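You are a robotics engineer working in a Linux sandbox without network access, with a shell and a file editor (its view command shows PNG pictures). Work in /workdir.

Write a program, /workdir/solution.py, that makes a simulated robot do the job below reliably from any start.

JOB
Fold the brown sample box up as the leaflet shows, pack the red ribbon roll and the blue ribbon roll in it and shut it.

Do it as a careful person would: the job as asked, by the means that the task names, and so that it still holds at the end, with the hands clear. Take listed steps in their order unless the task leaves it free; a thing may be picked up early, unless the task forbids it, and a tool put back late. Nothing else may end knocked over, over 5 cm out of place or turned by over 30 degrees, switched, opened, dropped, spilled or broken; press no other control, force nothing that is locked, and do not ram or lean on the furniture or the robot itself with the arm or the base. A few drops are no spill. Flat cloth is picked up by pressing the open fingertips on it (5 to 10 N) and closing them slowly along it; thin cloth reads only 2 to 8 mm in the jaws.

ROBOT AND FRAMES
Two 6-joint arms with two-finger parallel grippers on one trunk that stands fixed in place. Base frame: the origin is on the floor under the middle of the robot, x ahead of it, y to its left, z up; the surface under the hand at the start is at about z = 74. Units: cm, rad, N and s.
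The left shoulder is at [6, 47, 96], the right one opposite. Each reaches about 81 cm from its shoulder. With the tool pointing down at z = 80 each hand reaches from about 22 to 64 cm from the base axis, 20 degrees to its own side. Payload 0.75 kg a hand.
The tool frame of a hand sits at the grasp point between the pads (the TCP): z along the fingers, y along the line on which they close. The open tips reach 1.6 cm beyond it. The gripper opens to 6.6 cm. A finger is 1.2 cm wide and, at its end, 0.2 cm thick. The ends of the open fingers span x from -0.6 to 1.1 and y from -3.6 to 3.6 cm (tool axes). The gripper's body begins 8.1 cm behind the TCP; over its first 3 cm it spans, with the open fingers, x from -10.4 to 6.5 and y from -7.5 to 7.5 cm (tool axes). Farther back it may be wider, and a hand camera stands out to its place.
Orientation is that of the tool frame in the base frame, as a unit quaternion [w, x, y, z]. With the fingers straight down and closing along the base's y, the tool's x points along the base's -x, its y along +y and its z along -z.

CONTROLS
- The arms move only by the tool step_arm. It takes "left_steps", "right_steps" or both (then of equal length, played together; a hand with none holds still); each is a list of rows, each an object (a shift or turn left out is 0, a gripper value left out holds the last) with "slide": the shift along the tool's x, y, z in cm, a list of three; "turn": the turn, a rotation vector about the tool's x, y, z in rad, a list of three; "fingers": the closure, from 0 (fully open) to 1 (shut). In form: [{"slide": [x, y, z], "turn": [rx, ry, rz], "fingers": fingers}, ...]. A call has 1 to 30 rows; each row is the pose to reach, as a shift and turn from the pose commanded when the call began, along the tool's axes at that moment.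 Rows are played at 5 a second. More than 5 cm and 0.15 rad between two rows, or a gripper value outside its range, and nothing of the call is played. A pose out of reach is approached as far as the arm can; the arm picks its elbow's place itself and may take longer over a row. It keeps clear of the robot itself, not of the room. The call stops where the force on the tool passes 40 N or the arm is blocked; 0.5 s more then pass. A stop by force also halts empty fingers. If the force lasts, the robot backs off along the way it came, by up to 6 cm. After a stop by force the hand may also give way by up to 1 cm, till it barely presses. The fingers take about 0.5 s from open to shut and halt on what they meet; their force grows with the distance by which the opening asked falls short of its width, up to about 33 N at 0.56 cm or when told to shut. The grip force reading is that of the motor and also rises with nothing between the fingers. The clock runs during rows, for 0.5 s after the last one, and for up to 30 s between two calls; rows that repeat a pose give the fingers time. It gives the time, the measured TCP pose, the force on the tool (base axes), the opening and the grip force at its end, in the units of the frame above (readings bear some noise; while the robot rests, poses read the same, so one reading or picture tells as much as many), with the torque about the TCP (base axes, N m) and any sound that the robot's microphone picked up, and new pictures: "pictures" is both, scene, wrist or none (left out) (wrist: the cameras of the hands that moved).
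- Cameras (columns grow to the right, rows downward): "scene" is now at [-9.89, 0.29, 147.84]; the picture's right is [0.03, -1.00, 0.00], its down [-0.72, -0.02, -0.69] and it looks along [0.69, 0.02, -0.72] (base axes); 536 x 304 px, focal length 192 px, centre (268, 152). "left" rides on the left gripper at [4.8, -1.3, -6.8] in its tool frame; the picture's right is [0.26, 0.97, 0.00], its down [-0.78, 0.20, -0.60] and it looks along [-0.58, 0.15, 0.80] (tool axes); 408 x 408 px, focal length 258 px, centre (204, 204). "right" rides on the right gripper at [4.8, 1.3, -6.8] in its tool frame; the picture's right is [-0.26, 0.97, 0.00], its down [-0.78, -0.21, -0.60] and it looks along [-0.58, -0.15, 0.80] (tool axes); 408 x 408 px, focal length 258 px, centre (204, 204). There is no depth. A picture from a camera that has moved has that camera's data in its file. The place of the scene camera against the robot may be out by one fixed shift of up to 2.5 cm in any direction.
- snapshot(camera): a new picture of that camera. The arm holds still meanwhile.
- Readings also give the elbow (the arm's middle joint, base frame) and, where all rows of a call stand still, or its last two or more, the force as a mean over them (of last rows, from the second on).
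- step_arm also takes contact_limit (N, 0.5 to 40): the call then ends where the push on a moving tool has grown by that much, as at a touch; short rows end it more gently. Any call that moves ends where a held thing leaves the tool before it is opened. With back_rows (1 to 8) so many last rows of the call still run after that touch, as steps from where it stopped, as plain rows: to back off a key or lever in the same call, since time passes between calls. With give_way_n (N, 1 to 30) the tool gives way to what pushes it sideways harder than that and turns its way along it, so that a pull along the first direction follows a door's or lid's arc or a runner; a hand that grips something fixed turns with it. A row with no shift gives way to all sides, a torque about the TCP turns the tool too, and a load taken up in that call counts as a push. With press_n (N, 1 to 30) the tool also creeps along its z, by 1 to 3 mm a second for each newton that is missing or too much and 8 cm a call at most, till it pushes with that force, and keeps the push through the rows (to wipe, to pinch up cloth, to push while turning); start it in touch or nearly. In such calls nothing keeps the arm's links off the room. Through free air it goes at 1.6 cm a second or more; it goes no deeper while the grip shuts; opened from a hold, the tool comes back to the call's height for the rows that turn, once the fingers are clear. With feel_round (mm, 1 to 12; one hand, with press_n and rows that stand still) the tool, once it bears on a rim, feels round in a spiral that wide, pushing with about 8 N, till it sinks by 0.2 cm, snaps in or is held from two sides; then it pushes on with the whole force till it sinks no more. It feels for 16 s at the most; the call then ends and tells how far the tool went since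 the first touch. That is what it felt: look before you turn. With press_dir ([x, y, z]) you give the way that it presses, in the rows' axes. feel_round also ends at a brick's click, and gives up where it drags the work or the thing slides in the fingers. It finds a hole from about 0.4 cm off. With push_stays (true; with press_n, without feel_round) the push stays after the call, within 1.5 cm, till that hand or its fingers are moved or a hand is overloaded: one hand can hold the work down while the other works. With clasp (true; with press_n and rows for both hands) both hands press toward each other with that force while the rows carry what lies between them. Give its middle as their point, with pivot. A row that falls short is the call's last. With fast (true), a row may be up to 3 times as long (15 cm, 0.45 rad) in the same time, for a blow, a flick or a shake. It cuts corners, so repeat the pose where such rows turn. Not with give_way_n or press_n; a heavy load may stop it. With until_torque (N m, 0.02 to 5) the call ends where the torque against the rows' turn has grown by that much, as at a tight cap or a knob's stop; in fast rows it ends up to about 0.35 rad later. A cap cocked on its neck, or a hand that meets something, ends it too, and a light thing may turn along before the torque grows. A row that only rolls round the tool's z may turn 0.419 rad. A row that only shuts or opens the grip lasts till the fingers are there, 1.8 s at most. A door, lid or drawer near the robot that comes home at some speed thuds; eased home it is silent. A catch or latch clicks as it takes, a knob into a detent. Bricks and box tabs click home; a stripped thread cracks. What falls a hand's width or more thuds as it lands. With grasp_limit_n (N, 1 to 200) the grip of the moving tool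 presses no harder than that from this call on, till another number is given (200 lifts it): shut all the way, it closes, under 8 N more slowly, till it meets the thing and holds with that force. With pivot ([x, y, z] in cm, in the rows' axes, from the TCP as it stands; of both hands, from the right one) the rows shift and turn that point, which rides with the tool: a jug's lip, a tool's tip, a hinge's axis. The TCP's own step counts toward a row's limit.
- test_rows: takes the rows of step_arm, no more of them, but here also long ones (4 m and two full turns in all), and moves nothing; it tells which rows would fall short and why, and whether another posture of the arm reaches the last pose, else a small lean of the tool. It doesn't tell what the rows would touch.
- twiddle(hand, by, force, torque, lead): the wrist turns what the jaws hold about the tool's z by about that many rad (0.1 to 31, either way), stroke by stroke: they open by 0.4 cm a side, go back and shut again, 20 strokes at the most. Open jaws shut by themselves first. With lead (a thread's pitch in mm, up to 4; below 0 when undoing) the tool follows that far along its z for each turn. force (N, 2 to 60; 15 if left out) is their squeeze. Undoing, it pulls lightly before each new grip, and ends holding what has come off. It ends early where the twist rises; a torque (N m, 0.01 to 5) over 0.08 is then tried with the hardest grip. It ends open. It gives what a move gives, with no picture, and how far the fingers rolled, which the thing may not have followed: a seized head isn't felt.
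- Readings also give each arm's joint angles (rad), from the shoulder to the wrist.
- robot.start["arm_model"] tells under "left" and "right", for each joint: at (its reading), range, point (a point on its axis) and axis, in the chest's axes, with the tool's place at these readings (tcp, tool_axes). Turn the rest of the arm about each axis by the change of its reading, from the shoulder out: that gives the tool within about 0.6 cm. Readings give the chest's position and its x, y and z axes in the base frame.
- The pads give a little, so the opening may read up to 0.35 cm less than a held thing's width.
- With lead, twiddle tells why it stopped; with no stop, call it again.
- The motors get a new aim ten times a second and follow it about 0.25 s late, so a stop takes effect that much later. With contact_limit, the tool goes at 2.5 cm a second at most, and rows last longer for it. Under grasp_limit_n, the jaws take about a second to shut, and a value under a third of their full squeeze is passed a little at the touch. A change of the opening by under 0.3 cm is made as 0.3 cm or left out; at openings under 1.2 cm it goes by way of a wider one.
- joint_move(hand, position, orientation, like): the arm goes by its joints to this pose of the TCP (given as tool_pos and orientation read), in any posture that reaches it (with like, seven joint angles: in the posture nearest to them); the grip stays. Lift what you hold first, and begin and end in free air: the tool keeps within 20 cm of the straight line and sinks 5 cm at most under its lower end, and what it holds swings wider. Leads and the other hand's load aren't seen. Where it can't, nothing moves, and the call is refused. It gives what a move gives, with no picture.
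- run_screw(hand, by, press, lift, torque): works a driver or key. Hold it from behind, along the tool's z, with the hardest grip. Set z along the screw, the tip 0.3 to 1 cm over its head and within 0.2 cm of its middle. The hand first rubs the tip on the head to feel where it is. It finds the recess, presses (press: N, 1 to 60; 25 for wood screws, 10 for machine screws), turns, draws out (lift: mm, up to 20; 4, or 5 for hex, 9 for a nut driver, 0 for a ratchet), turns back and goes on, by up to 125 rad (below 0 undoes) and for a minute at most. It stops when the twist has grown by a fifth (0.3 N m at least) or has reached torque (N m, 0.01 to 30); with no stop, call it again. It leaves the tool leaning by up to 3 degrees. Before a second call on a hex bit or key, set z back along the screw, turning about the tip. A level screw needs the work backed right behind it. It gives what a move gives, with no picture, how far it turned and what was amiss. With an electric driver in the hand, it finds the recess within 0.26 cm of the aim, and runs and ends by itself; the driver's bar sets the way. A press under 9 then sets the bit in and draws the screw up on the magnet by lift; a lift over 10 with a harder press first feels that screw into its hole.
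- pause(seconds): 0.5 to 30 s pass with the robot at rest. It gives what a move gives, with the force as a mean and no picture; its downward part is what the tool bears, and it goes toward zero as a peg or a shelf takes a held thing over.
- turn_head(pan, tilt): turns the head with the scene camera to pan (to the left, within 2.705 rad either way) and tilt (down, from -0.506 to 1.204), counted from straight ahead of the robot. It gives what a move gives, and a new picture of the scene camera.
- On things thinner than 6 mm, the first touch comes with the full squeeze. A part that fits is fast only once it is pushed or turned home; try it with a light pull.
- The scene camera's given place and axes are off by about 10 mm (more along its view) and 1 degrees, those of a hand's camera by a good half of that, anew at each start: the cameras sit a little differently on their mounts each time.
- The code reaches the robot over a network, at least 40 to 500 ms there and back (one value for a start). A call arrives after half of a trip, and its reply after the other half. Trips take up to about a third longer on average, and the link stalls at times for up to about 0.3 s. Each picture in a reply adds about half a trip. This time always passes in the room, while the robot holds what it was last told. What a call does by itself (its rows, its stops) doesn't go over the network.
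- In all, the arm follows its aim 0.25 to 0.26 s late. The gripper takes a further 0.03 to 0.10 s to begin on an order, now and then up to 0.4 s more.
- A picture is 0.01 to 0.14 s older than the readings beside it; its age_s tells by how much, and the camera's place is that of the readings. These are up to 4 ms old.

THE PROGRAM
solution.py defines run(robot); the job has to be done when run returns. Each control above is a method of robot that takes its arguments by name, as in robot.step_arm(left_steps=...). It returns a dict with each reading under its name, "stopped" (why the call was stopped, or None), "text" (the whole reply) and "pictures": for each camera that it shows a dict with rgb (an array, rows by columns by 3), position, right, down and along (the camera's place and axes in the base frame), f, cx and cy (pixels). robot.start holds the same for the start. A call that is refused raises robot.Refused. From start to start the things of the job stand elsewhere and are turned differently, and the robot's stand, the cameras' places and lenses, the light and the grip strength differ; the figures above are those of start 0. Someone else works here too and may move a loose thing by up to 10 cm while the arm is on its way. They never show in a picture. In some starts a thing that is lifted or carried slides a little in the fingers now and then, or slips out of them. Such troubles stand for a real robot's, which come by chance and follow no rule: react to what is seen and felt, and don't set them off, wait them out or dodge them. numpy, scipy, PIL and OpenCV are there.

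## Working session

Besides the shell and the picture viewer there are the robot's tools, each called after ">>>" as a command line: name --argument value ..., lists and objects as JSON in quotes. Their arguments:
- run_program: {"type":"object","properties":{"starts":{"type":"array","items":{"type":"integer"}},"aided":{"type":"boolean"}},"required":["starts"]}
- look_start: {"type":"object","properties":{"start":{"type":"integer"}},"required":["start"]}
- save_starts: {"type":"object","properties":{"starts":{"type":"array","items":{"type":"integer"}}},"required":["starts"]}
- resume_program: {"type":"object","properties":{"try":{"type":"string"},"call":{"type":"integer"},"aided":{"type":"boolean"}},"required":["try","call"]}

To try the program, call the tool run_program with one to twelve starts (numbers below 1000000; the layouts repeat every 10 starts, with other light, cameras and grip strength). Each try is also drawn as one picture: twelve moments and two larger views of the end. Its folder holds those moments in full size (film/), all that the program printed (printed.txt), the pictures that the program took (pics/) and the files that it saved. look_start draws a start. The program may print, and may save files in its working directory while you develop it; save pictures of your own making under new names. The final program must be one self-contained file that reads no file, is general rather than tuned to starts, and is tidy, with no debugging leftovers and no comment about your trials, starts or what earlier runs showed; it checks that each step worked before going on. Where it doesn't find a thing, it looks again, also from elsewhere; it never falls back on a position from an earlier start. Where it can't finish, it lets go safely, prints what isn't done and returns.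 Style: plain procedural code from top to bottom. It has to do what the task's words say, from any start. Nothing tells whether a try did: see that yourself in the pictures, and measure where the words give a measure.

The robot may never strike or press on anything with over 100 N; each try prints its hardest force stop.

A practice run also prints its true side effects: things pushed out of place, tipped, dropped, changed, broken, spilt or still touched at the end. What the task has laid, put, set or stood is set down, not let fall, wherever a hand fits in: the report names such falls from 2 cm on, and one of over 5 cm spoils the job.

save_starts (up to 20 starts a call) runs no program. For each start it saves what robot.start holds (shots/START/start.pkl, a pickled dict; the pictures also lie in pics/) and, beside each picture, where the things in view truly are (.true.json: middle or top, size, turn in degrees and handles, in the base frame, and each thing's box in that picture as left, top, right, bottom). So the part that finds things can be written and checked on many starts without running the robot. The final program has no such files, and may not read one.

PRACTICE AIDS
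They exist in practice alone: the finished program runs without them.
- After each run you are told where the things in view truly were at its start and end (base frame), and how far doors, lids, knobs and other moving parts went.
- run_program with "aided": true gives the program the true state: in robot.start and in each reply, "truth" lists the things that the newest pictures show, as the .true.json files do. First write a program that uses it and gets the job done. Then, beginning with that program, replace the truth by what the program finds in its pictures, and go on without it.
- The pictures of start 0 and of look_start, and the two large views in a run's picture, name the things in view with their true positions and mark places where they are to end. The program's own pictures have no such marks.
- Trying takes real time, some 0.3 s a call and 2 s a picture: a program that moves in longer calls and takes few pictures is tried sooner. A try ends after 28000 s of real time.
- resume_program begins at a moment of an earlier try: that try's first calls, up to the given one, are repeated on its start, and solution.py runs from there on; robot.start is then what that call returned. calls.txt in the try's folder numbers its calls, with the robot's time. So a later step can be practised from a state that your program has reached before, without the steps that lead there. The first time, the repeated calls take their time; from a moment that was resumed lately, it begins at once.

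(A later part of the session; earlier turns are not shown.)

>>> run_program --starts '[100,101,102,103,104,105,106,107,108,109]' --aided false

```text
start 100: the program ran to its end; ended at 1984 s after 1313 calls; force stops 0; side effects: none; picture: runs/081_start100/film.png
truly, at the start (base frame, cm): brown sample box middle [32.7, -18.6, 74.1], turned 151.0 degrees; ribbon roll middle [52.2, 0.3, 74.9], turned -117.0 degrees; brown sample box inside top [32.6, -18.7, 74.3], turned 151.0 degrees; ribbon roll middle [56.9, -10.1, 74.9], turned -171.0 degrees; box leaflet middle [60.8, -47.5, 87.3], turned -147.0 degrees; brown sample box left back ear middle [36.4, -32.7, 74.1], turned to 0.0 degrees (shut 90.0, open 0.0); brown sample box left lid wing middle [30.5, -41.4, 74.1], turned to 0.0 degrees (shut 90.0, open 0.0); brown sample box left side middle [41.5, -23.5, 74.1], turned to -0.0 degrees (shut 90.0, open 0.0); brown sample box back wall middle [27.5, -27.9, 74.1], turned to -0.0 degrees (shut 90.0, open 0.0); brown sample box lid middle [22.7, -36.7, 74.1], turned to 0.0 degrees (shut 90.0, open 0.0); brown sample box right front ear middle [29.0, -4.3, 74.1], turned to -0.0 degrees (shut 90.0, open 0.0); brown sample box inner wall middle [40.5, -4.4, 74.1], turned to 0.0 degrees (shut 90.0, open 0.0); brown sample box left front ear middle [46.7, -14.1, 74.1], turned to -0.0 degrees (shut 90.0, open 0.0); brown sample box wall top middle [39.2, -6.8, 74.1], turned to -0.0 degrees (shut 90.0, open 0.0); brown sample box front wall middle [37.8, -9.3, 74.1], turned to -0.0 degrees (shut 90.0, open 0.0); brown sample box lid flap middle [18.0, -45.2, 74.1], turned to 0.0 degrees (shut 90.0, open 0.0)
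truly, at the end (base frame, cm): brown sample box middle [40.0, -4.0, 74.1], turned -180.0 degrees; box leaflet middle [60.8, -47.5, 87.3], turned -147.0 degrees; brown sample box right back ear middle [35.0, -11.8, 76.6], turned to 89.5 degrees (shut 90.0, open 0.0); brown sample box back wall middle [40.0, -12.3, 76.6], turned to 87.5 degrees (shut 90.0, open 0.0); brown sample box wall top middle [40.0, 3.9, 79.1], turned to 77.0 degrees (shut 90.0, open 0.0); brown sample box right front ear middle [35.2, 3.9, 76.6], turned to 89.6 degrees (shut 90.0, open 0.0); brown sample box front wall middle [40.0, 4.2, 76.6], turned to 89.6 degrees (shut 90.0, open 0.0); brown sample box inner wall middle [40.0, 3.5, 76.8], turned to 101.9 degrees (shut 90.0, open 0.0); brown sample box lid middle [40.0, -4.7, 78.9], turned to 93.7 degrees (shut 90.0, open 0.0); brown sample box right side middle [32.3, -4.0, 76.6], turned to 89.5 degrees (shut 90.0, open 0.0); brown sample box left side middle [47.6, -4.0, 76.6], turned to 89.5 degrees (shut 90.0, open 0.0)
truly, parts that move: brown sample box left back ear turns from 90 (shut) to 0 (open) degrees: 0 at the start, -14.9 to 155.1 on the way, 89.6 at the end; brown sample box left lid wing turns from 90 (shut) to 0 (open) degrees: 0 at the start, 0 to 163 on the way, 90.7 at the end; brown sample box left side turns from 90 (shut) to 0 (open) degrees: -0 at the start, -0 to 141.7 on the way, 89.5 at the end; brown sample box back wall turns from 90 (shut) to 0 (open) degrees: -0 at the start, -1.1 to 90.5 on the way, 87.5 at the end; brown sample box lid turns from 90 (shut) to 0 (open) degrees: 0 at the start, -0.4 to 93.7 on the way, 93.7 at the end; brown sample box right front ear turns from 90 (shut) to 0 (open) degrees: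 -0 at the start, -30.8 to 170.1 on the way, 89.6 at the end; brown sample box inner wall turns from 90 (shut) to 0 (open) degrees: 0 at the start, -0.2 to 122.2 on the way, 101.9 at the end; brown sample box left front ear turns from 90 (shut) to 0 (open) degrees: -0 at the start, -14.9 to 160.6 on the way, 89.6 at the end
The box is folded, packed and shut.

start 101: the program ran to its end; ended at 1896 s after 1134 calls; force stops 0; side effects: none; picture: runs/081_start101/film.png
truly, at the start (base frame, cm): brown sample box middle [45.9, 3.9, 74.1], turned -178.0 degrees; ribbon roll middle [35.3, 30.0, 74.9], turned -91.0 degrees; brown sample box inside top [45.9, 3.8, 74.3], turned -178.0 degrees; ribbon roll middle [47.2, 32.2, 74.9], turned -73.0 degrees; brown sample box inner wall middle [45.3, 20.1, 74.1], turned to 0.0 degrees (shut 90.0, open 0.0); brown sample box right front ear middle [35.4, 14.3, 74.1], turned to -0.0 degrees (shut 90.0, open 0.0); brown sample box wall top middle [45.4, 17.3, 74.1], turned to -0.0 degrees (shut 90.0, open 0.0); brown sample box right side middle [35.8, 3.5, 74.1], turned to -0.0 degrees (shut 90.0, open 0.0); brown sample box right back ear middle [36.3, -7.0, 74.1], turned to 0.0 degrees (shut 90.0, open 0.0); brown sample box front wall middle [45.5, 14.6, 74.1], turned to -0.0 degrees (shut 90.0, open 0.0); brown sample box back wall middle [46.4, -6.7, 74.1], turned to -0.0 degrees (shut 90.0, open 0.0); brown sample box right lid wing middle [37.7, -17.5, 74.1], turned to 0.0 degrees (shut 90.0, open 0.0); brown sample box left front ear middle [55.6, 15.1, 74.1], turned to -0.0 degrees (shut 90.0, open 0.0); brown sample box lid middle [46.8, -16.8, 74.1], turned to 0.0 degrees (shut 90.0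, open 0.0); brown sample box left side middle [56.0, 4.4, 74.1], turned to -0.0 degrees (shut 90.0, open 0.0); brown sample box left back ear middle [56.5, -6.2, 74.1], turned to 0.0 degrees (shut 90.0, open 0.0)
truly, at the end (base frame, cm): brown sample box wall top middle [38.3, 7.9, 79.1], turned to 79.4 degrees (shut 90.0, open 0.0); brown sample box front wall middle [38.3, 8.2, 76.6], turned to 89.5 degrees (shut 90.0, open 0.0); brown sample box inner wall middle [38.4, 7.5, 76.8], turned to 99.7 degrees (shut 90.0, open 0.0); brown sample box lid middle [39.8, -0.5, 78.9], turned to 93.6 degrees (shut 90.0, open 0.0); brown sample box back wall middle [41.1, -8.0, 76.6], turned to 87.5 degrees (shut 90.0, open 0.0); brown sample box right side middle [32.1, -1.1, 76.6], turned to 89.4 degrees (shut 90.0, open 0.0); brown sample box right lid wing middle [32.8, -1.5, 77.0], turned to 94.5 degrees (shut 90.0, open 0.0); brown sample box left side middle [47.2, 1.5, 76.6], turned to 89.4 degrees (shut 90.0, open 0.0)
truly, parts that move: brown sample box inner wall turns from 90 (shut) to 0 (open) degrees: 0 at the start, -0.2 to 123.7 on the way, 99.7 at the end; brown sample box right front ear turns from 90 (shut) to 0 (open) degrees: -0 at the start, -16.1 to 164.2 on the way, 89.6 at the end; brown sample box wall top turns from 90 (shut) to 0 (open) degrees: -0 at the start, -3.3 to 93.8 on the way, 79.4 at the end; brown sample box right side turns from 90 (shut) to 0 (open) degrees: -0 at the start, -0 to 142 on the way, 89.4 at the end; brown sample box right back ear turns from 90 (shut) to 0 (open) degrees: 0 at the start, -16.1 to 152.7 on the way, 89.6 at the end; brown sample box front wall turns from 90 (shut) to 0 (open) degrees: -0 at the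 start, -0.3 to 92.3 on the way, 89.5 at the end; brown sample box back wall turns from 90 (shut) to 0 (open) degrees: -0 at the start, -0.9 to 90.5 on the way, 87.5 at the end; brown sample box right lid wing turns from 90 (shut) to 0 (open) degrees: 0 at the start, 0 to 168.5 on the way, 94.5 at the end
The box is folded, packed and shut.

start 102: the program ran to its end; ended at 1829 s after 1116 calls; force stops 1, the hardest at 40 N; side effects: none; picture: runs/081_start102/film.png
truly, at the start (base frame, cm): brown sample box middle [46.4, 2.5, 74.1], turned 176.0 degrees; ribbon roll middle [32.7, 29.4, 74.9], turned -111.0 degrees; brown sample box inside top [46.4, 2.3, 74.3], turned 176.0 degrees; ribbon roll middle [57.8, 28.4, 74.9], turned -101.0 degrees; brown sample box right front ear middle [37.2, 14.0, 74.1], turned to -0.0 degrees (shut 90.0, open 0.0); brown sample box inner wall middle [47.6, 18.6, 74.1], turned to 0.0 degrees (shut 90.0, open 0.0); brown sample box wall top middle [47.4, 15.9, 74.1], turned to -0.0 degrees (shut 90.0, open 0.0); brown sample box front wall middle [47.2, 13.1, 74.1], turned to -0.0 degrees (shut 90.0, open 0.0); brown sample box right back ear middle [35.5, -7.3, 74.1], turned to 0.0 degrees (shut 90.0, open 0.0); brown sample box right side middle [36.3, 3.3, 74.1], turned to -0.0 degrees (shut 90.0, open 0.0); brown sample box right lid wing middle [35.7, -17.8, 74.1], turned to 0.0 degrees (shut 90.0, open 0.0); brown sample box back wall middle [45.6, -8.1, 74.1], turned to -0.0 degrees (shut 90.0, open 0.0); brown sample box left front ear middle [57.3, 12.4, 74.1], turned to -0.0 degrees (shut 90.0, open 0.0); brown sample box lid middle [44.8, -18.2, 74.1], turned to 0.0 degrees (shut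 90.0, open 0.0); brown sample box left back ear middle [55.7, -8.8, 74.1], turned to 0.0 degrees (shut 90.0, open 0.0); brown sample box left side middle [56.5, 1.7, 74.1], turned to -0.0 degrees (shut 90.0, open 0.0)
truly, at the end (base frame, cm): brown sample box middle [39.9, -0.6, 74.1], turned 179.0 degrees; brown sample box wall top middle [40.1, 7.2, 79.1], turned to 80.2 degrees (shut 90.0, open 0.0); brown sample box right front ear middle [35.4, 7.3, 76.6], turned to 89.6 degrees (shut 90.0, open 0.0); brown sample box front wall middle [40.1, 7.6, 76.6], turned to 89.5 degrees (shut 90.0, open 0.0); brown sample box inner wall middle [40.1, 6.8, 76.7], turned to 98.8 degrees (shut 90.0, open 0.0); brown sample box lid flap middle [40.1, 6.4, 77.0], turned to 86.9 degrees (shut 90.0, open 0.0); brown sample box right back ear middle [34.8, -8.3, 76.6], turned to 89.7 degrees (shut 90.0, open 0.0); brown sample box back wall middle [39.7, -8.9, 76.6], turned to 87.5 degrees (shut 90.0, open 0.0); brown sample box right side middle [32.3, -0.4, 76.6], turned to 89.3 degrees (shut 90.0, open 0.0); brown sample box lid middle [39.9, -1.3, 79.0], turned to 92.8 degrees (shut 90.0, open 0.0); brown sample box left side middle [47.6, -0.8, 76.6], turned to 89.3 degrees (shut 90.0, open 0.0)
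truly, parts that move: brown sample box right front ear turns from 90 (shut) to 0 (open) degrees: -0 at the start, -20.4 to 164.6 on the way, 89.6 at the end; brown sample box inner wall turns from 90 (shut) to 0 (open) degrees: 0 at the start, -0.1 to 123.8 on the way, 98.8 at the end; brown sample box wall top turns from 90 (shut) to 0 (open) degrees: -0 at the start, -3.4 to 90.2 on the way, 80.2 at the end; brown sample box front wall turns from 90 (shut) to 0 (open) degrees: -0 at the start, -0.3 to 91 on the way, 89.5 at the end; brown sample box right back ear turns from 90 (shut) to 0 (open) degrees: 0 at the start, -20.3 to 153.1 on the way, 89.7 at the end; brown sample box right side turns from 90 (shut) to 0 (open) degrees: -0 at the start, -0 to 143.6 on the way, 89.3 at the end; brown sample box right lid wing turns from 90 (shut) to 0 (open) degrees: 0 at the start, 0 to 166.6 on the way, 94 at the end; brown sample box back wall turns from 90 (shut) to 0 (open) degrees: -0 at the start, -1.3 to 90.5 on the way, 87.5 at the end
The box is folded, packed and shut.

start 103: the program ran to its end; ended at 2111 s after 1232 calls; force stops 1, the hardest at 40 N; side effects: none; picture: runs/081_start103/film.png
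truly, at the start (base frame, cm): brown sample box middle [41.5, 4.2, 74.1], turned 144.0 degrees; ribbon roll middle [35.3, 28.0, 74.9], turned -72.0 degrees; brown sample box inside top [41.4, 4.1, 74.3], turned 144.0 degrees; ribbon roll middle [50.6, 28.4, 74.9], turned -91.0 degrees; brown sample box back wall middle [35.2, -4.4, 74.1], turned to -0.0 degrees (shut 90.0, open 0.0); brown sample box right back ear middle [27.1, 1.6, 74.1], turned to 0.0 degrees (shut 90.0, open 0.0); brown sample box lid middle [29.3, -12.6, 74.1], turned to 0.0 degrees (shut 90.0, open 0.0); brown sample box left back ear middle [43.4, -10.3, 74.1], turned to 0.0 degrees (shut 90.0, open 0.0); brown sample box right lid wing middle [21.7, -7.5, 74.1], turned to 0.0 degrees (shut 90.0, open 0.0); brown sample box right side middle [33.3, 10.2, 74.1], turned to -0.0 degrees (shut 90.0, open 0.0); brown sample box left lid wing middle [36.4, -18.2, 74.1], turned to 0.0 degrees (shut 90.0, open 0.0); brown sample box left side middle [49.7, -1.8, 74.1], turned to -0.0 degrees (shut 90.0, open 0.0); brown sample box right front ear middle [39.7, 18.8, 74.1], turned to -0.0 degrees (shut 90.0, open 0.0); brown sample box lid flap middle [23.6, -20.3, 74.1], turned to 0.0 degrees (shut 90.0, open 0.0); brown sample box front wall middle [47.7, 12.8, 74.1], turned to -0.0 degrees (shut 90.0, open 0.0); brown sample box wall top middle [49.4, 15.0, 74.1], turned to -0.0 degrees (shut 90.0, open 0.0)
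truly, at the end (base frame, cm): brown sample box wall top middle [38.6, 8.0, 79.1], turned to 80.1 degrees (shut 90.0, open 0.0); brown sample box front wall middle [38.5, 8.3, 76.6], turned to 89.5 degrees (shut 90.0, open 0.0); brown sample box inner wall middle [38.6, 7.6, 76.7], turned to 98.9 degrees (shut 90.0, open 0.0); brown sample box lid middle [39.9, -0.5, 78.9], turned to 93.6 degrees (shut 90.0, open 0.0); brown sample box back wall middle [41.1, -8.0, 76.6], turned to 87.5 degrees (shut 90.0, open 0.0); brown sample box right side middle [32.2, -1.0, 76.6], turned to 89.4 degrees (shut 90.0, open 0.0); brown sample box right lid wing middle [32.9, -1.3, 77.0], turned to 94.9 degrees (shut 90.0, open 0.0); brown sample box left side middle [47.4, 1.4, 76.6], turned to 89.4 degrees (shut 90.0, open 0.0)
truly, parts that move: brown sample box back wall turns from 90 (shut) to 0 (open) degrees: -0 at the start, -0.7 to 90.5 on the way, 87.5 at the end; brown sample box right back ear turns from 90 (shut) to 0 (open) degrees: 0 at the start, -27.9 to 152.4 on the way, 89.6 at the end; brown sample box lid turns from 90 (shut) to 0 (open) degrees: 0 at the start, -0.5 to 93.6 on the way, 93.6 at the end; brown sample box left back ear turns from 90 (shut) to 0 (open) degrees: 0 at the start, -7.8 to 152.6 on the way, 89.6 at the end; brown sample box right lid wing turns from 90 (shut) to 0 (open) degrees: 0 at the start, 0 to 167.7 on the way, 94.9 at the end; brown sample box right side turns from 90 (shut) to 0 (open) degrees: -0 at the start, -0 to 146.9 on the way, 89.4 at the end; brown sample box left lid wing turns from 90 (shut) to 0 (open) degrees: 0 at the start, 0 to 165.9 on the way, 94 at the end; brown sample box left side turns from 90 (shut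) to 0 (open) degrees: -0 at the start, -0 to 138.3 on the way, 89.4 at the end
The box is folded, packed and shut.

start 104: the program ran to its end; ended at 1646 s after 1093 calls; force stops 0; side effects: none; picture: runs/081_start104/film.png
truly, at the start (base frame, cm): brown sample box middle [43.5, 1.9, 74.1], turned -166.0 degrees; ribbon roll middle [35.5, 33.8, 74.9], turned -105.0 degrees; brown sample box inside top [43.5, 1.7, 74.3], turned -166.0 degrees; ribbon roll middle [50.9, 31.0, 74.9], turned -119.0 degrees; brown sample box right side middle [33.7, -0.6, 74.1], turned to -0.0 degrees (shut 90.0, open 0.0); brown sample box right back ear middle [36.3, -10.9, 74.1], turned to 0.0 degrees (shut 90.0, open 0.0); brown sample box inner wall middle [39.4, 17.5, 74.1], turned to 0.0 degrees (shut 90.0, open 0.0); brown sample box right front ear middle [31.0, 9.8, 74.1], turned to -0.0 degrees (shut 90.0, open 0.0); brown sample box back wall middle [46.1, -8.4, 74.1], turned to -0.0 degrees (shut 90.0, open 0.0); brown sample box wall top middle [40.1, 14.9, 74.1], turned to -0.0 degrees (shut 90.0, open 0.0); brown sample box right lid wing middle [39.9, -20.8, 74.1], turned to 0.0 degrees (shut 90.0, open 0.0); brown sample box front wall middle [40.8, 12.2, 74.1], turned to -0.0 degrees (shut 90.0, open 0.0); brown sample box left front ear middle [50.6, 14.8, 74.1], turned to -0.0 degrees (shut 90.0, open 0.0); brown sample box lid middle [48.6, -18.2, 74.1], turned to 0.0 degrees (shut 90.0, open 0.0); brown sample box left side middle [53.3, 4.4, 74.1], turned to -0.0 degrees (shut 90.0, open 0.0); brown sample box left back ear middle [55.9, -5.8, 74.1], turned to 0.0 degrees (shut 90.0, open 0.0)
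truly, at the end (base frame, cm): brown sample box middle [39.9, -1.7, 74.1], turned -179.0 degrees; brown sample box wall top middle [39.8, 6.2, 79.1], turned to 78.6 degrees (shut 90.0, open 0.0); brown sample box right front ear middle [35.1, 6.1, 76.6], turned to 89.6 degrees (shut 90.0, open 0.0); brown sample box front wall middle [39.8, 6.5, 76.6], turned to 89.5 degrees (shut 90.0, open 0.0); brown sample box inner wall middle [39.8, 5.8, 76.8], turned to 100.4 degrees (shut 90.0, open 0.0); brown sample box right back ear middle [35.1, -9.6, 76.6], turned to 89.4 degrees (shut 90.0, open 0.0); brown sample box back wall middle [40.0, -10.0, 76.6], turned to 87.5 degrees (shut 90.0, open 0.0); brown sample box right side middle [32.2, -1.8, 76.6], turned to 89.3 degrees (shut 90.0, open 0.0); brown sample box lid middle [39.9, -2.4, 78.9], turned to 93.3 degrees (shut 90.0, open 0.0); brown sample box left side middle [47.6, -1.6, 76.6], turned to 89.3 degrees (shut 90.0, open 0.0)
truly, parts that move: brown sample box right side turns from 90 (shut) to 0 (open) degrees: -0 at the start, -0 to 142.4 on the way, 89.3 at the end; brown sample box right back ear turns from 90 (shut) to 0 (open) degrees: 0 at the start, -17.2 to 154.6 on the way, 89.4 at the end; brown sample box inner wall turns from 90 (shut) to 0 (open) degrees: 0 at the start, -0.1 to 121.8 on the way, 100.4 at the end; brown sample box right front ear turns from 90 (shut) to 0 (open) degrees: -0 at the start, -17.2 to 167.4 on the way, 89.6 at the end; brown sample box back wall turns from 90 (shut) to 0 (open) degrees: -0 at the start, -1.3 to 90.5 on the way, 87.5 at the end; brown sample box wall top turns from 90 (shut) to 0 (open) degrees: -0 at the start, -3.4 to 93.9 on the way, 78.6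 at the end; brown sample box right lid wing turns from 90 (shut) to 0 (open) degrees: 0 at the start, 0 to 168 on the way, 93.3 at the end; brown sample box front wall turns from 90 (shut) to 0 (open) degrees: -0 at the start, -1.3 to 91.3 on the way, 89.5 at the end
The box is folded, packed and shut.

start 105: the program ran to its end; ended at 1787 s after 1137 calls; force stops 3, the hardest at 40 N; side effects: none; picture: runs/081_start105/film.png
truly, at the start (base frame, cm): brown sample box middle [46.3, -1.4, 74.1], turned -168.0 degrees; ribbon roll middle [42.6, 33.2, 74.9], turned -101.0 degrees; brown sample box inside top [46.4, -1.6, 74.3], turned -168.0 degrees; ribbon roll middle [51.7, 28.6, 74.9], turned -58.0 degrees; brown sample box inner wall middle [42.9, 14.4, 74.1], turned to 0.0 degrees (shut 90.0, open 0.0); brown sample box right side middle [36.4, -3.6, 74.1], turned to -0.0 degrees (shut 90.0, open 0.0); brown sample box right back ear middle [38.7, -13.9, 74.1], turned to 0.0 degrees (shut 90.0, open 0.0); brown sample box wall top middle [43.5, 11.7, 74.1], turned to -0.0 degrees (shut 90.0, open 0.0); brown sample box right front ear middle [34.2, 6.9, 74.1], turned to -0.0 degrees (shut 90.0, open 0.0); brown sample box front wall middle [44.1, 8.9, 74.1], turned to -0.0 degrees (shut 90.0, open 0.0); brown sample box back wall middle [48.6, -11.8, 74.1], turned to -0.0 degrees (shut 90.0, open 0.0); brown sample box left front ear middle [53.9, 11.2, 74.1], turned to -0.0 degrees (shut 90.0, open 0.0); brown sample box right lid wing middle [41.9, -23.9, 74.1], turned to 0.0 degrees (shut 90.0, open 0.0); brown sample box lid middle [50.7, -21.7, 74.1], turned to 0.0 degrees (shut 90.0, open 0.0); brown sample box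 left side middle [56.2, 0.7, 74.1], turned to -0.0 degrees (shut 90.0, open 0.0); brown sample box left back ear middle [58.4, -9.6, 74.1], turned to 0.0 degrees (shut 90.0, open 0.0)
truly, at the end (base frame, cm): brown sample box wall top middle [37.7, 8.6, 79.1], turned to 82.4 degrees (shut 90.0, open 0.0); brown sample box front wall middle [37.6, 8.9, 76.6], turned to 89.5 degrees (shut 90.0, open 0.0); brown sample box inner wall middle [37.7, 8.2, 76.7], turned to 96.7 degrees (shut 90.0, open 0.0); brown sample box back wall middle [40.5, -7.3, 76.6], turned to 87.5 degrees (shut 90.0, open 0.0); brown sample box lid middle [39.2, 0.2, 78.9], turned to 93.5 degrees (shut 90.0, open 0.0); brown sample box right side middle [31.5, -0.5, 76.6], turned to 89.4 degrees (shut 90.0, open 0.0); brown sample box right lid wing middle [32.2, -0.8, 77.0], turned to 92.9 degrees (shut 90.0, open 0.0); brown sample box left side middle [46.6, 2.2, 76.6], turned to 89.4 degrees (shut 90.0, open 0.0)
truly, parts that move: brown sample box inner wall turns from 90 (shut) to 0 (open) degrees: 0 at the start, -0.2 to 123.6 on the way, 96.7 at the end; brown sample box right side turns from 90 (shut) to 0 (open) degrees: -0 at the start, -0 to 142.9 on the way, 89.4 at the end; brown sample box right back ear turns from 90 (shut) to 0 (open) degrees: 0 at the start, -18.5 to 154.9 on the way, 89.4 at the end; brown sample box wall top turns from 90 (shut) to 0 (open) degrees: -0 at the start, -3.3 to 91.2 on the way, 82.4 at the end; brown sample box right front ear turns from 90 (shut) to 0 (open) degrees: -0 at the start, -18.5 to 166.3 on the way, 89.6 at the end; brown sample box front wall turns from 90 (shut) to 0 (open) degrees: -0 at the start, -0.3 to 92.2 on the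 way, 89.5 at the end; brown sample box back wall turns from 90 (shut) to 0 (open) degrees: -0 at the start, -1.3 to 90.5 on the way, 87.5 at the end; brown sample box left front ear turns from 90 (shut) to 0 (open) degrees: -0 at the start, -8.1 to 160.7 on the way, 89.6 at the end
The box is folded, packed and shut.

start 106: the program ran to its end; ended at 268 s after 224 calls; force stops 0; side effects: none; picture: runs/081_start106/film.png
truly, at the start (base frame, cm): brown sample box middle [41.6, -20.1, 74.1], turned 130.0 degrees; ribbon roll middle [46.8, 2.8, 74.9], turned -171.0 degrees; brown sample box inside top [41.5, -20.2, 74.3], turned 130.0 degrees; ribbon roll middle [61.0, -5.5, 74.9], turned -121.0 degrees; brown sample box back wall middle [33.5, -27.0, 74.1], turned to -0.0 degrees (shut 90.0, open 0.0); brown sample box left back ear middle [40.1, -34.6, 74.1], turned to 0.0 degrees (shut 90.0, open 0.0); brown sample box left side middle [48.1, -27.8, 74.1], turned to -0.0 degrees (shut 90.0, open 0.0); brown sample box lid middle [25.8, -33.5, 74.1], turned to 0.0 degrees (shut 90.0, open 0.0); brown sample box right back ear middle [27.0, -19.2, 74.1], turned to 0.0 degrees (shut 90.0, open 0.0); brown sample box left lid wing middle [31.5, -40.6, 74.1], turned to 0.0 degrees (shut 90.0, open 0.0); brown sample box right side middle [35.0, -12.4, 74.1], turned to -0.0 degrees (shut 90.0, open 0.0); brown sample box right lid wing middle [19.7, -26.8, 74.1], turned to 0.0 degrees (shut 90.0, open 0.0); brown sample box front wall middle [49.7, -13.2, 74.1], turned to -0.0 degrees (shut 90.0, open 0.0); brown sample box left front ear middle [56.3, -20.8, 74.1], turned to -0.0 degrees (shut 90.0, open 0.0); brown sample box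 lid flap middle [18.5, -39.8, 74.1], turned to 0.0 degrees (shut 90.0, open 0.0); brown sample box wall top middle [51.8, -11.4, 74.1], turned to -0.0 degrees (shut 90.0, open 0.0)
truly, at the end (base frame, cm): brown sample box middle [41.0, -18.7, 74.1], turned 127.0 degrees; ribbon roll middle [57.7, 16.7, 74.9], turned 175.0 degrees; brown sample box inside top [40.8, -18.8, 74.3], turned 127.0 degrees; ribbon roll middle [61.0, -5.5, 74.9], turned -121.0 degrees; brown sample box left back ear middle [38.4, -32.8, 75.4], turned to 0.1 degrees (shut 90.0, open 0.0); brown sample box left lid wing middle [29.6, -38.6, 74.2], turned to 0.1 degrees (shut 90.0, open 0.0); brown sample box lid middle [24.4, -31.1, 74.1], turned to -0.0 degrees (shut 90.0, open 0.0); brown sample box back wall middle [32.5, -25.1, 74.1], turned to 0.0 degrees (shut 90.0, open 0.0); brown sample box lid flap middle [16.7, -36.9, 74.1], turned to -0.0 degrees (shut 90.0, open 0.0); brown sample box left side middle [46.8, -26.5, 75.4], turned to 30.4 degrees (shut 90.0, open 0.0); brown sample box right lid wing middle [18.7, -24.1, 74.1], turned to 0.0 degrees (shut 90.0, open 0.0); brown sample box right back ear middle [26.4, -17.0, 74.2], turned to 0.0 degrees (shut 90.0, open 0.0); box leaflet middle [61.7, -45.5, 87.3], turned -145.0 degrees; brown sample box right side middle [34.9, -10.6, 74.2], turned to 0.3 degrees (shut 90.0, open 0.0); brown sample box left front ear middle [55.4, -20.0, 75.4], turned to -0.1 degrees (shut 90.0, open 0.0); brown sample box front wall middle [49.4, -12.3, 74.2], turned to 0.1 degrees (shut 90.0, open 0.0)
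truly, parts that move: brown sample box back wall turns from 90 (shut) to 0 (open) degrees: -0 at the start, -0 to 0.2 on the way, 0 at the end; brown sample box left back ear turns from 90 (shut) to 0 (open) degrees: 0 at the start, 0 to 0.1 on the way, 0.1 at the end; brown sample box left side turns from 90 (shut) to 0 (open) degrees: -0 at the start, -0 to 61.9 on the way, 30.4 at the end; brown sample box lid turns from 90 (shut) to 0 (open) degrees: 0 at the start, -0.2 to 0 on the way, -0 at the end; brown sample box right back ear turns from 90 (shut) to 0 (open) degrees: 0 at the start, 0 to 0 on the way, 0 at the end; brown sample box left lid wing turns from 90 (shut) to 0 (open) degrees: 0 at the start, 0 to 0.1 on the way, 0.1 at the end; brown sample box right side turns from 90 (shut) to 0 (open) degrees: -0 at the start, -0 to 0.3 on the way, 0.3 at the end; brown sample box right lid wing turns from 90 (shut) to 0 (open) degrees: 0 at the start, 0 to 0 on the way, 0 at the end
Stopped: the box is not to be seen - not done: fold sides, fold ears, fold front, fold lid edges, fold back wall, pack rolls, shut box

start 107: the program ran to its end; ended at 1834 s after 1192 calls; force stops 3, the hardest at 40 N; side effects: none; picture: runs/081_start107/film.png
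truly, at the start (base frame, cm): brown sample box middle [44.5, -2.0, 74.1], turned -150.0 degrees; ribbon roll middle [39.6, 32.3, 74.9], turned -113.0 degrees; brown sample box inside top [44.6, -2.2, 74.3], turned -150.0 degrees; ribbon roll middle [56.7, 32.9, 74.9], turned -120.0 degrees; brown sample box right side middle [35.8, -7.1, 74.1], turned to -0.0 degrees (shut 90.0, open 0.0); brown sample box right front ear middle [30.4, 2.2, 74.1], turned to -0.0 degrees (shut 90.0, open 0.0); brown sample box front wall middle [39.2, 7.2, 74.1], turned to -0.0 degrees (shut 90.0, open 0.0); brown sample box wall top middle [37.8, 9.6, 74.1], turned to -0.0 degrees (shut 90.0, open 0.0); brown sample box inner wall middle [36.4, 12.0, 74.1], turned to 0.0 degrees (shut 90.0, open 0.0); brown sample box right back ear middle [41.1, -16.2, 74.1], turned to 0.0 degrees (shut 90.0, open 0.0); brown sample box back wall middle [49.9, -11.2, 74.1], turned to -0.0 degrees (shut 90.0, open 0.0); brown sample box left side middle [53.3, 3.1, 74.1], turned to -0.0 degrees (shut 90.0, open 0.0); brown sample box left front ear middle [47.9, 12.4, 74.1], turned to -0.0 degrees (shut 90.0, open 0.0); brown sample box left back ear middle [58.6, -6.1, 74.1], turned to 0.0 degrees (shut 90.0, open 0.0); brown sample box right lid wing middle [47.3, -24.8, 74.1], turned to 0.0 degrees (shut 90.0, open 0.0); brown sample box lid middle [55.0, -19.9, 74.1], turned to 0.0 degrees (shut 90.0, open 0.0)
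truly, at the end (base frame, cm): brown sample box middle [40.7, -2.9, 74.1], turned -180.0 degrees; brown sample box wall top middle [40.7, 4.9, 79.1], turned to 79.8 degrees (shut 90.0, open 0.0); brown sample box right front ear middle [36.0, 4.9, 76.6], turned to 89.6 degrees (shut 90.0, open 0.0); brown sample box right back ear middle [35.8, -10.8, 76.6], turned to 89.7 degrees (shut 90.0, open 0.0); brown sample box front wall middle [40.7, 5.3, 76.6], turned to 89.5 degrees (shut 90.0, open 0.0); brown sample box back wall middle [40.8, -11.1, 76.6], turned to 90.2 degrees (shut 90.0, open 0.0); brown sample box inner wall middle [40.7, 4.5, 76.7], turned to 99.3 degrees (shut 90.0, open 0.0); brown sample box lid middle [40.7, -3.4, 78.9], turned to 90.9 degrees (shut 90.0, open 0.0); brown sample box right lid wing middle [33.7, -3.1, 77.0], turned to 93.2 degrees (shut 90.0, open 0.0); brown sample box right side middle [33.1, -2.9, 76.6], turned to 89.3 degrees (shut 90.0, open 0.0); brown sample box left side middle [48.4, -2.9, 76.6], turned to 89.3 degrees (shut 90.0, open 0.0)
truly, parts that move: brown sample box right side turns from 90 (shut) to 0 (open) degrees: -0 at the start, -0 to 137.4 on the way, 89.3 at the end; brown sample box right front ear turns from 90 (shut) to 0 (open) degrees: -0 at the start, -5.8 to 165.8 on the way, 89.6 at the end; brown sample box front wall turns from 90 (shut) to 0 (open) degrees: -0 at the start, -3 to 91 on the way, 89.5 at the end; brown sample box wall top turns from 90 (shut) to 0 (open) degrees: -0 at the start, -4.8 to 93.8 on the way, 79.8 at the end; brown sample box inner wall turns from 90 (shut) to 0 (open) degrees: 0 at the start, -0.3 to 122.9 on the way, 99.3 at the end; brown sample box right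 back ear turns from 90 (shut) to 0 (open) degrees: 0 at the start, -5.8 to 154.4 on the way, 89.7 at the end; brown sample box back wall turns from 90 (shut) to 0 (open) degrees: -0 at the start, -0.6 to 90.5 on the way, 90.2 at the end; brown sample box left side turns from 90 (shut) to 0 (open) degrees: -0 at the start, -0 to 137 on the way, 89.3 at the end
The box is folded, packed and shut.

start 108: the program ran to its end; ended at 1772 s after 1147 calls; force stops 0; side effects: none; picture: runs/081_start108/film.png
truly, at the start (base frame, cm): brown sample box middle [41.0, 6.5, 74.1], turned 152.0 degrees; ribbon roll middle [36.6, 31.9, 74.9], turned -87.0 degrees; brown sample box inside top [41.0, 6.4, 74.3], turned 152.0 degrees; ribbon roll middle [45.5, 30.8, 74.9], turned -114.0 degrees; brown sample box right back ear middle [27.2, 1.9, 74.1], turned to 0.0 degrees (shut 90.0, open 0.0); brown sample box back wall middle [36.1, -2.9, 74.1], turned to -0.0 degrees (shut 90.0, open 0.0); brown sample box right lid wing middle [23.2, -7.9, 74.1], turned to 0.0 degrees (shut 90.0, open 0.0); brown sample box right side middle [32.1, 11.2, 74.1], turned to -0.0 degrees (shut 90.0, open 0.0); brown sample box lid middle [31.4, -11.8, 74.1], turned to 0.0 degrees (shut 90.0, open 0.0); brown sample box left back ear middle [45.0, -7.6, 74.1], turned to 0.0 degrees (shut 90.0, open 0.0); brown sample box right front ear middle [37.1, 20.7, 74.1], turned to -0.0 degrees (shut 90.0, open 0.0); brown sample box left lid wing middle [39.2, -16.3, 74.1], turned to 0.0 degrees (shut 90.0, open 0.0); brown sample box lid flap middle [26.8, -20.3, 74.1], turned to 0.0 degrees (shut 90.0, open 0.0); brown sample box left side middle [50.0, 1.8, 74.1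], turned to -0.0 degrees (shut 90.0, open 0.0); brown sample box front wall middle [46.0, 15.9, 74.1], turned to -0.0 degrees (shut 90.0, open 0.0); brown sample box inner wall middle [48.6, 20.8, 74.1], turned to 0.0 degrees (shut 90.0, open 0.0)
truly, at the end (base frame, cm): brown sample box middle [39.9, -3.1, 74.1], turned 180.0 degrees; brown sample box wall top middle [40.0, 4.7, 79.1], turned to 79.0 degrees (shut 90.0, open 0.0); brown sample box right front ear middle [35.2, 4.8, 76.6], turned to 89.6 degrees (shut 90.0, open 0.0); brown sample box front wall middle [40.0, 5.1, 76.6], turned to 89.5 degrees (shut 90.0, open 0.0); brown sample box inner wall middle [40.0, 4.4, 76.8], turned to 100.0 degrees (shut 90.0, open 0.0); brown sample box lid flap middle [40.0, 3.9, 77.0], turned to 86.8 degrees (shut 90.0, open 0.0); brown sample box back wall middle [39.9, -11.4, 76.6], turned to 87.5 degrees (shut 90.0, open 0.0); brown sample box lid middle [39.9, -3.8, 79.0], turned to 92.9 degrees (shut 90.0, open 0.0); brown sample box right lid wing middle [32.9, -3.5, 77.1], turned to 94.8 degrees (shut 90.0, open 0.0); brown sample box right side middle [32.3, -3.1, 76.6], turned to 89.3 degrees (shut 90.0, open 0.0); brown sample box left side middle [47.6, -3.2, 76.6], turned to 89.3 degrees (shut 90.0, open 0.0)
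truly, parts that move: brown sample box right back ear turns from 90 (shut) to 0 (open) degrees: 0 at the start, -21.4 to 152.2 on the way, 89.6 at the end; brown sample box back wall turns from 90 (shut) to 0 (open) degrees: -0 at the start, -1.3 to 90.5 on the way, 87.5 at the end; brown sample box right lid wing turns from 90 (shut) to 0 (open) degrees: 0 at the start, 0 to 170.2 on the way, 94.8 at the end; brown sample box right side turns from 90 (shut) to 0 (open) degrees: -0 at the start, -0 to 144 on the way, 89.3 at the end; brown sample box lid turns from 90 (shut) to 0 (open) degrees: 0 at the start, -0.5 to 92.9 on the way, 92.9 at the end; brown sample box left back ear turns from 90 (shut) to 0 (open) degrees: 0 at the start, -6.4 to 153.6 on the way, 89.6 at the end; brown sample box right front ear turns from 90 (shut) to 0 (open) degrees: -0 at the start, -21.4 to 165.7 on the way, 89.6 at the end; brown sample box left lid wing turns from 90 (shut) to 0 (open) degrees: 0 at the start, 0 to 166.8 on the way, 93.4 at the end
The box is folded, packed and shut.

start 109: the program ran to its end; ended at 1948 s after 1214 calls; force stops 2, the hardest at 40 N; side effects: none; picture: runs/081_start109/film.png
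truly, at the start (base frame, cm): brown sample box middle [39.8, 1.6, 74.1], turned 152.0 degrees; ribbon roll middle [46.2, 28.6, 74.9], turned -93.0 degrees; brown sample box inside top [39.7, 1.5, 74.3], turned 152.0 degrees; ribbon roll middle [58.6, 27.8, 74.9], turned -54.0 degrees; brown sample box back wall middle [34.7, -7.7, 74.1], turned to -0.0 degrees (shut 90.0, open 0.0); brown sample box right back ear middle [25.9, -2.8, 74.1], turned to 0.0 degrees (shut 90.0, open 0.0); brown sample box left back ear middle [43.6, -12.5, 74.1], turned to 0.0 degrees (shut 90.0, open 0.0); brown sample box right side middle [30.9, 6.5, 74.1], turned to -0.0 degrees (shut 90.0, open 0.0); brown sample box lid middle [29.9, -16.6, 74.1], turned to 0.0 degrees (shut 90.0, open 0.0); brown sample box left side middle [48.7, -3.2, 74.1], turned to -0.0 degrees (shut 90.0, open 0.0); brown sample box right lid wing middle [21.8, -12.5, 74.1], turned to 0.0 degrees (shut 90.0, open 0.0); brown sample box inner wall middle [47.5, 15.8, 74.1], turned to -0.0 degrees (shut 90.0, open 0.0); brown sample box left lid wing middle [37.7, -21.2, 74.1], turned to 0.0 degrees (shut 90.0, open 0.0); brown sample box right front ear middle [36.0, 15.9, 74.1], turned to -0.0 degrees (shut 90.0, open 0.0); brown sample box wall top middle [46.2, 13.4, 74.1], turned to -0.0 degrees (shut 90.0, open 0.0); brown sample box front wall middle [44.9, 11.0, 74.1], turned to -0.0 degrees (shut 90.0, open 0.0)
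truly, at the end (base frame, cm): brown sample box middle [40.4, -1.5, 74.1], turned 178.0 degrees; ribbon roll middle [36.9, 0.1, 75.2], turned 76.0 degrees; brown sample box inside top [40.4, -1.6, 74.3], turned 178.0 degrees; ribbon roll middle [58.6, 27.8, 74.9], turned -54.0 degrees; brown sample box lid flap middle [39.7, -26.4, 87.1], turned to 54.3 degrees (shut 90.0, open 0.0); brown sample box right lid wing middle [32.8, -19.2, 82.3], turned to 95.1 degrees (shut 90.0, open 0.0); brown sample box lid middle [39.8, -20.3, 80.6], turned to 13.2 degrees (shut 90.0, open 0.0); brown sample box left lid wing middle [47.0, -19.7, 82.3], turned to 93.2 degrees (shut 90.0, open 0.0); brown sample box wall top middle [40.6, 6.4, 79.1], turned to 79.0 degrees (shut 90.0, open 0.0); brown sample box right front ear middle [35.8, 6.5, 76.7], turned to 89.9 degrees (shut 90.0, open 0.0); brown sample box front wall middle [40.6, 6.7, 76.6], turned to 89.5 degrees (shut 90.0, open 0.0); brown sample box inner wall middle [40.6, 6.0, 76.8], turned to 100.0 degrees (shut 90.0, open 0.0); brown sample box right back ear middle [35.2, -9.6, 76.7], turned to 80.1 degrees (shut 90.0, open 0.0); brown sample box back wall middle [40.1, -11.9, 75.1], turned to 23.0 degrees (shut 90.0, open 0.0); brown sample box left back ear middle [45.2, -9.9, 76.7], turned to 80.1 degrees (shut 90.0, open 0.0); brown sample box right side middle [32.7, -1.2, 76.6], turned to 88.5 degrees (shut 90.0, open 0.0)
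truly, parts that move: brown sample box back wall turns from 90 (shut) to 0 (open) degrees: -0 at the start, -1.8 to 71.8 on the way, 23 at the end; brown sample box right back ear turns from 90 (shut) to 0 (open) degrees: 0 at the start, -32.1 to 153.7 on the way, 80.1 at the end; brown sample box left back ear turns from 90 (shut) to 0 (open) degrees: 0 at the start, -21.6 to 153.1 on the way, 80.1 at the end; brown sample box right side turns from 90 (shut) to 0 (open) degrees: -0 at the start, -0 to 148 on the way, 88.5 at the end; brown sample box lid turns from 90 (shut) to 0 (open) degrees: 0 at the start, -1 to 38.6 on the way, 13.2 at the end; brown sample box left side turns from 90 (shut) to 0 (open) degrees: -0 at the start, -0 to 144.2 on the way, 88.5 at the end; brown sample box right lid wing turns from 90 (shut) to 0 (open) degrees: 0 at the start, 0 to 169.8 on the way, 95.1 at the end; brown sample box inner wall turns from 90 (shut) to 0 (open) degrees: -0 at the start, -0.2 to 121.5 on the way, 100 at the end
Stopped: the blue roll is not packed - not done: pack rolls, shut box
```

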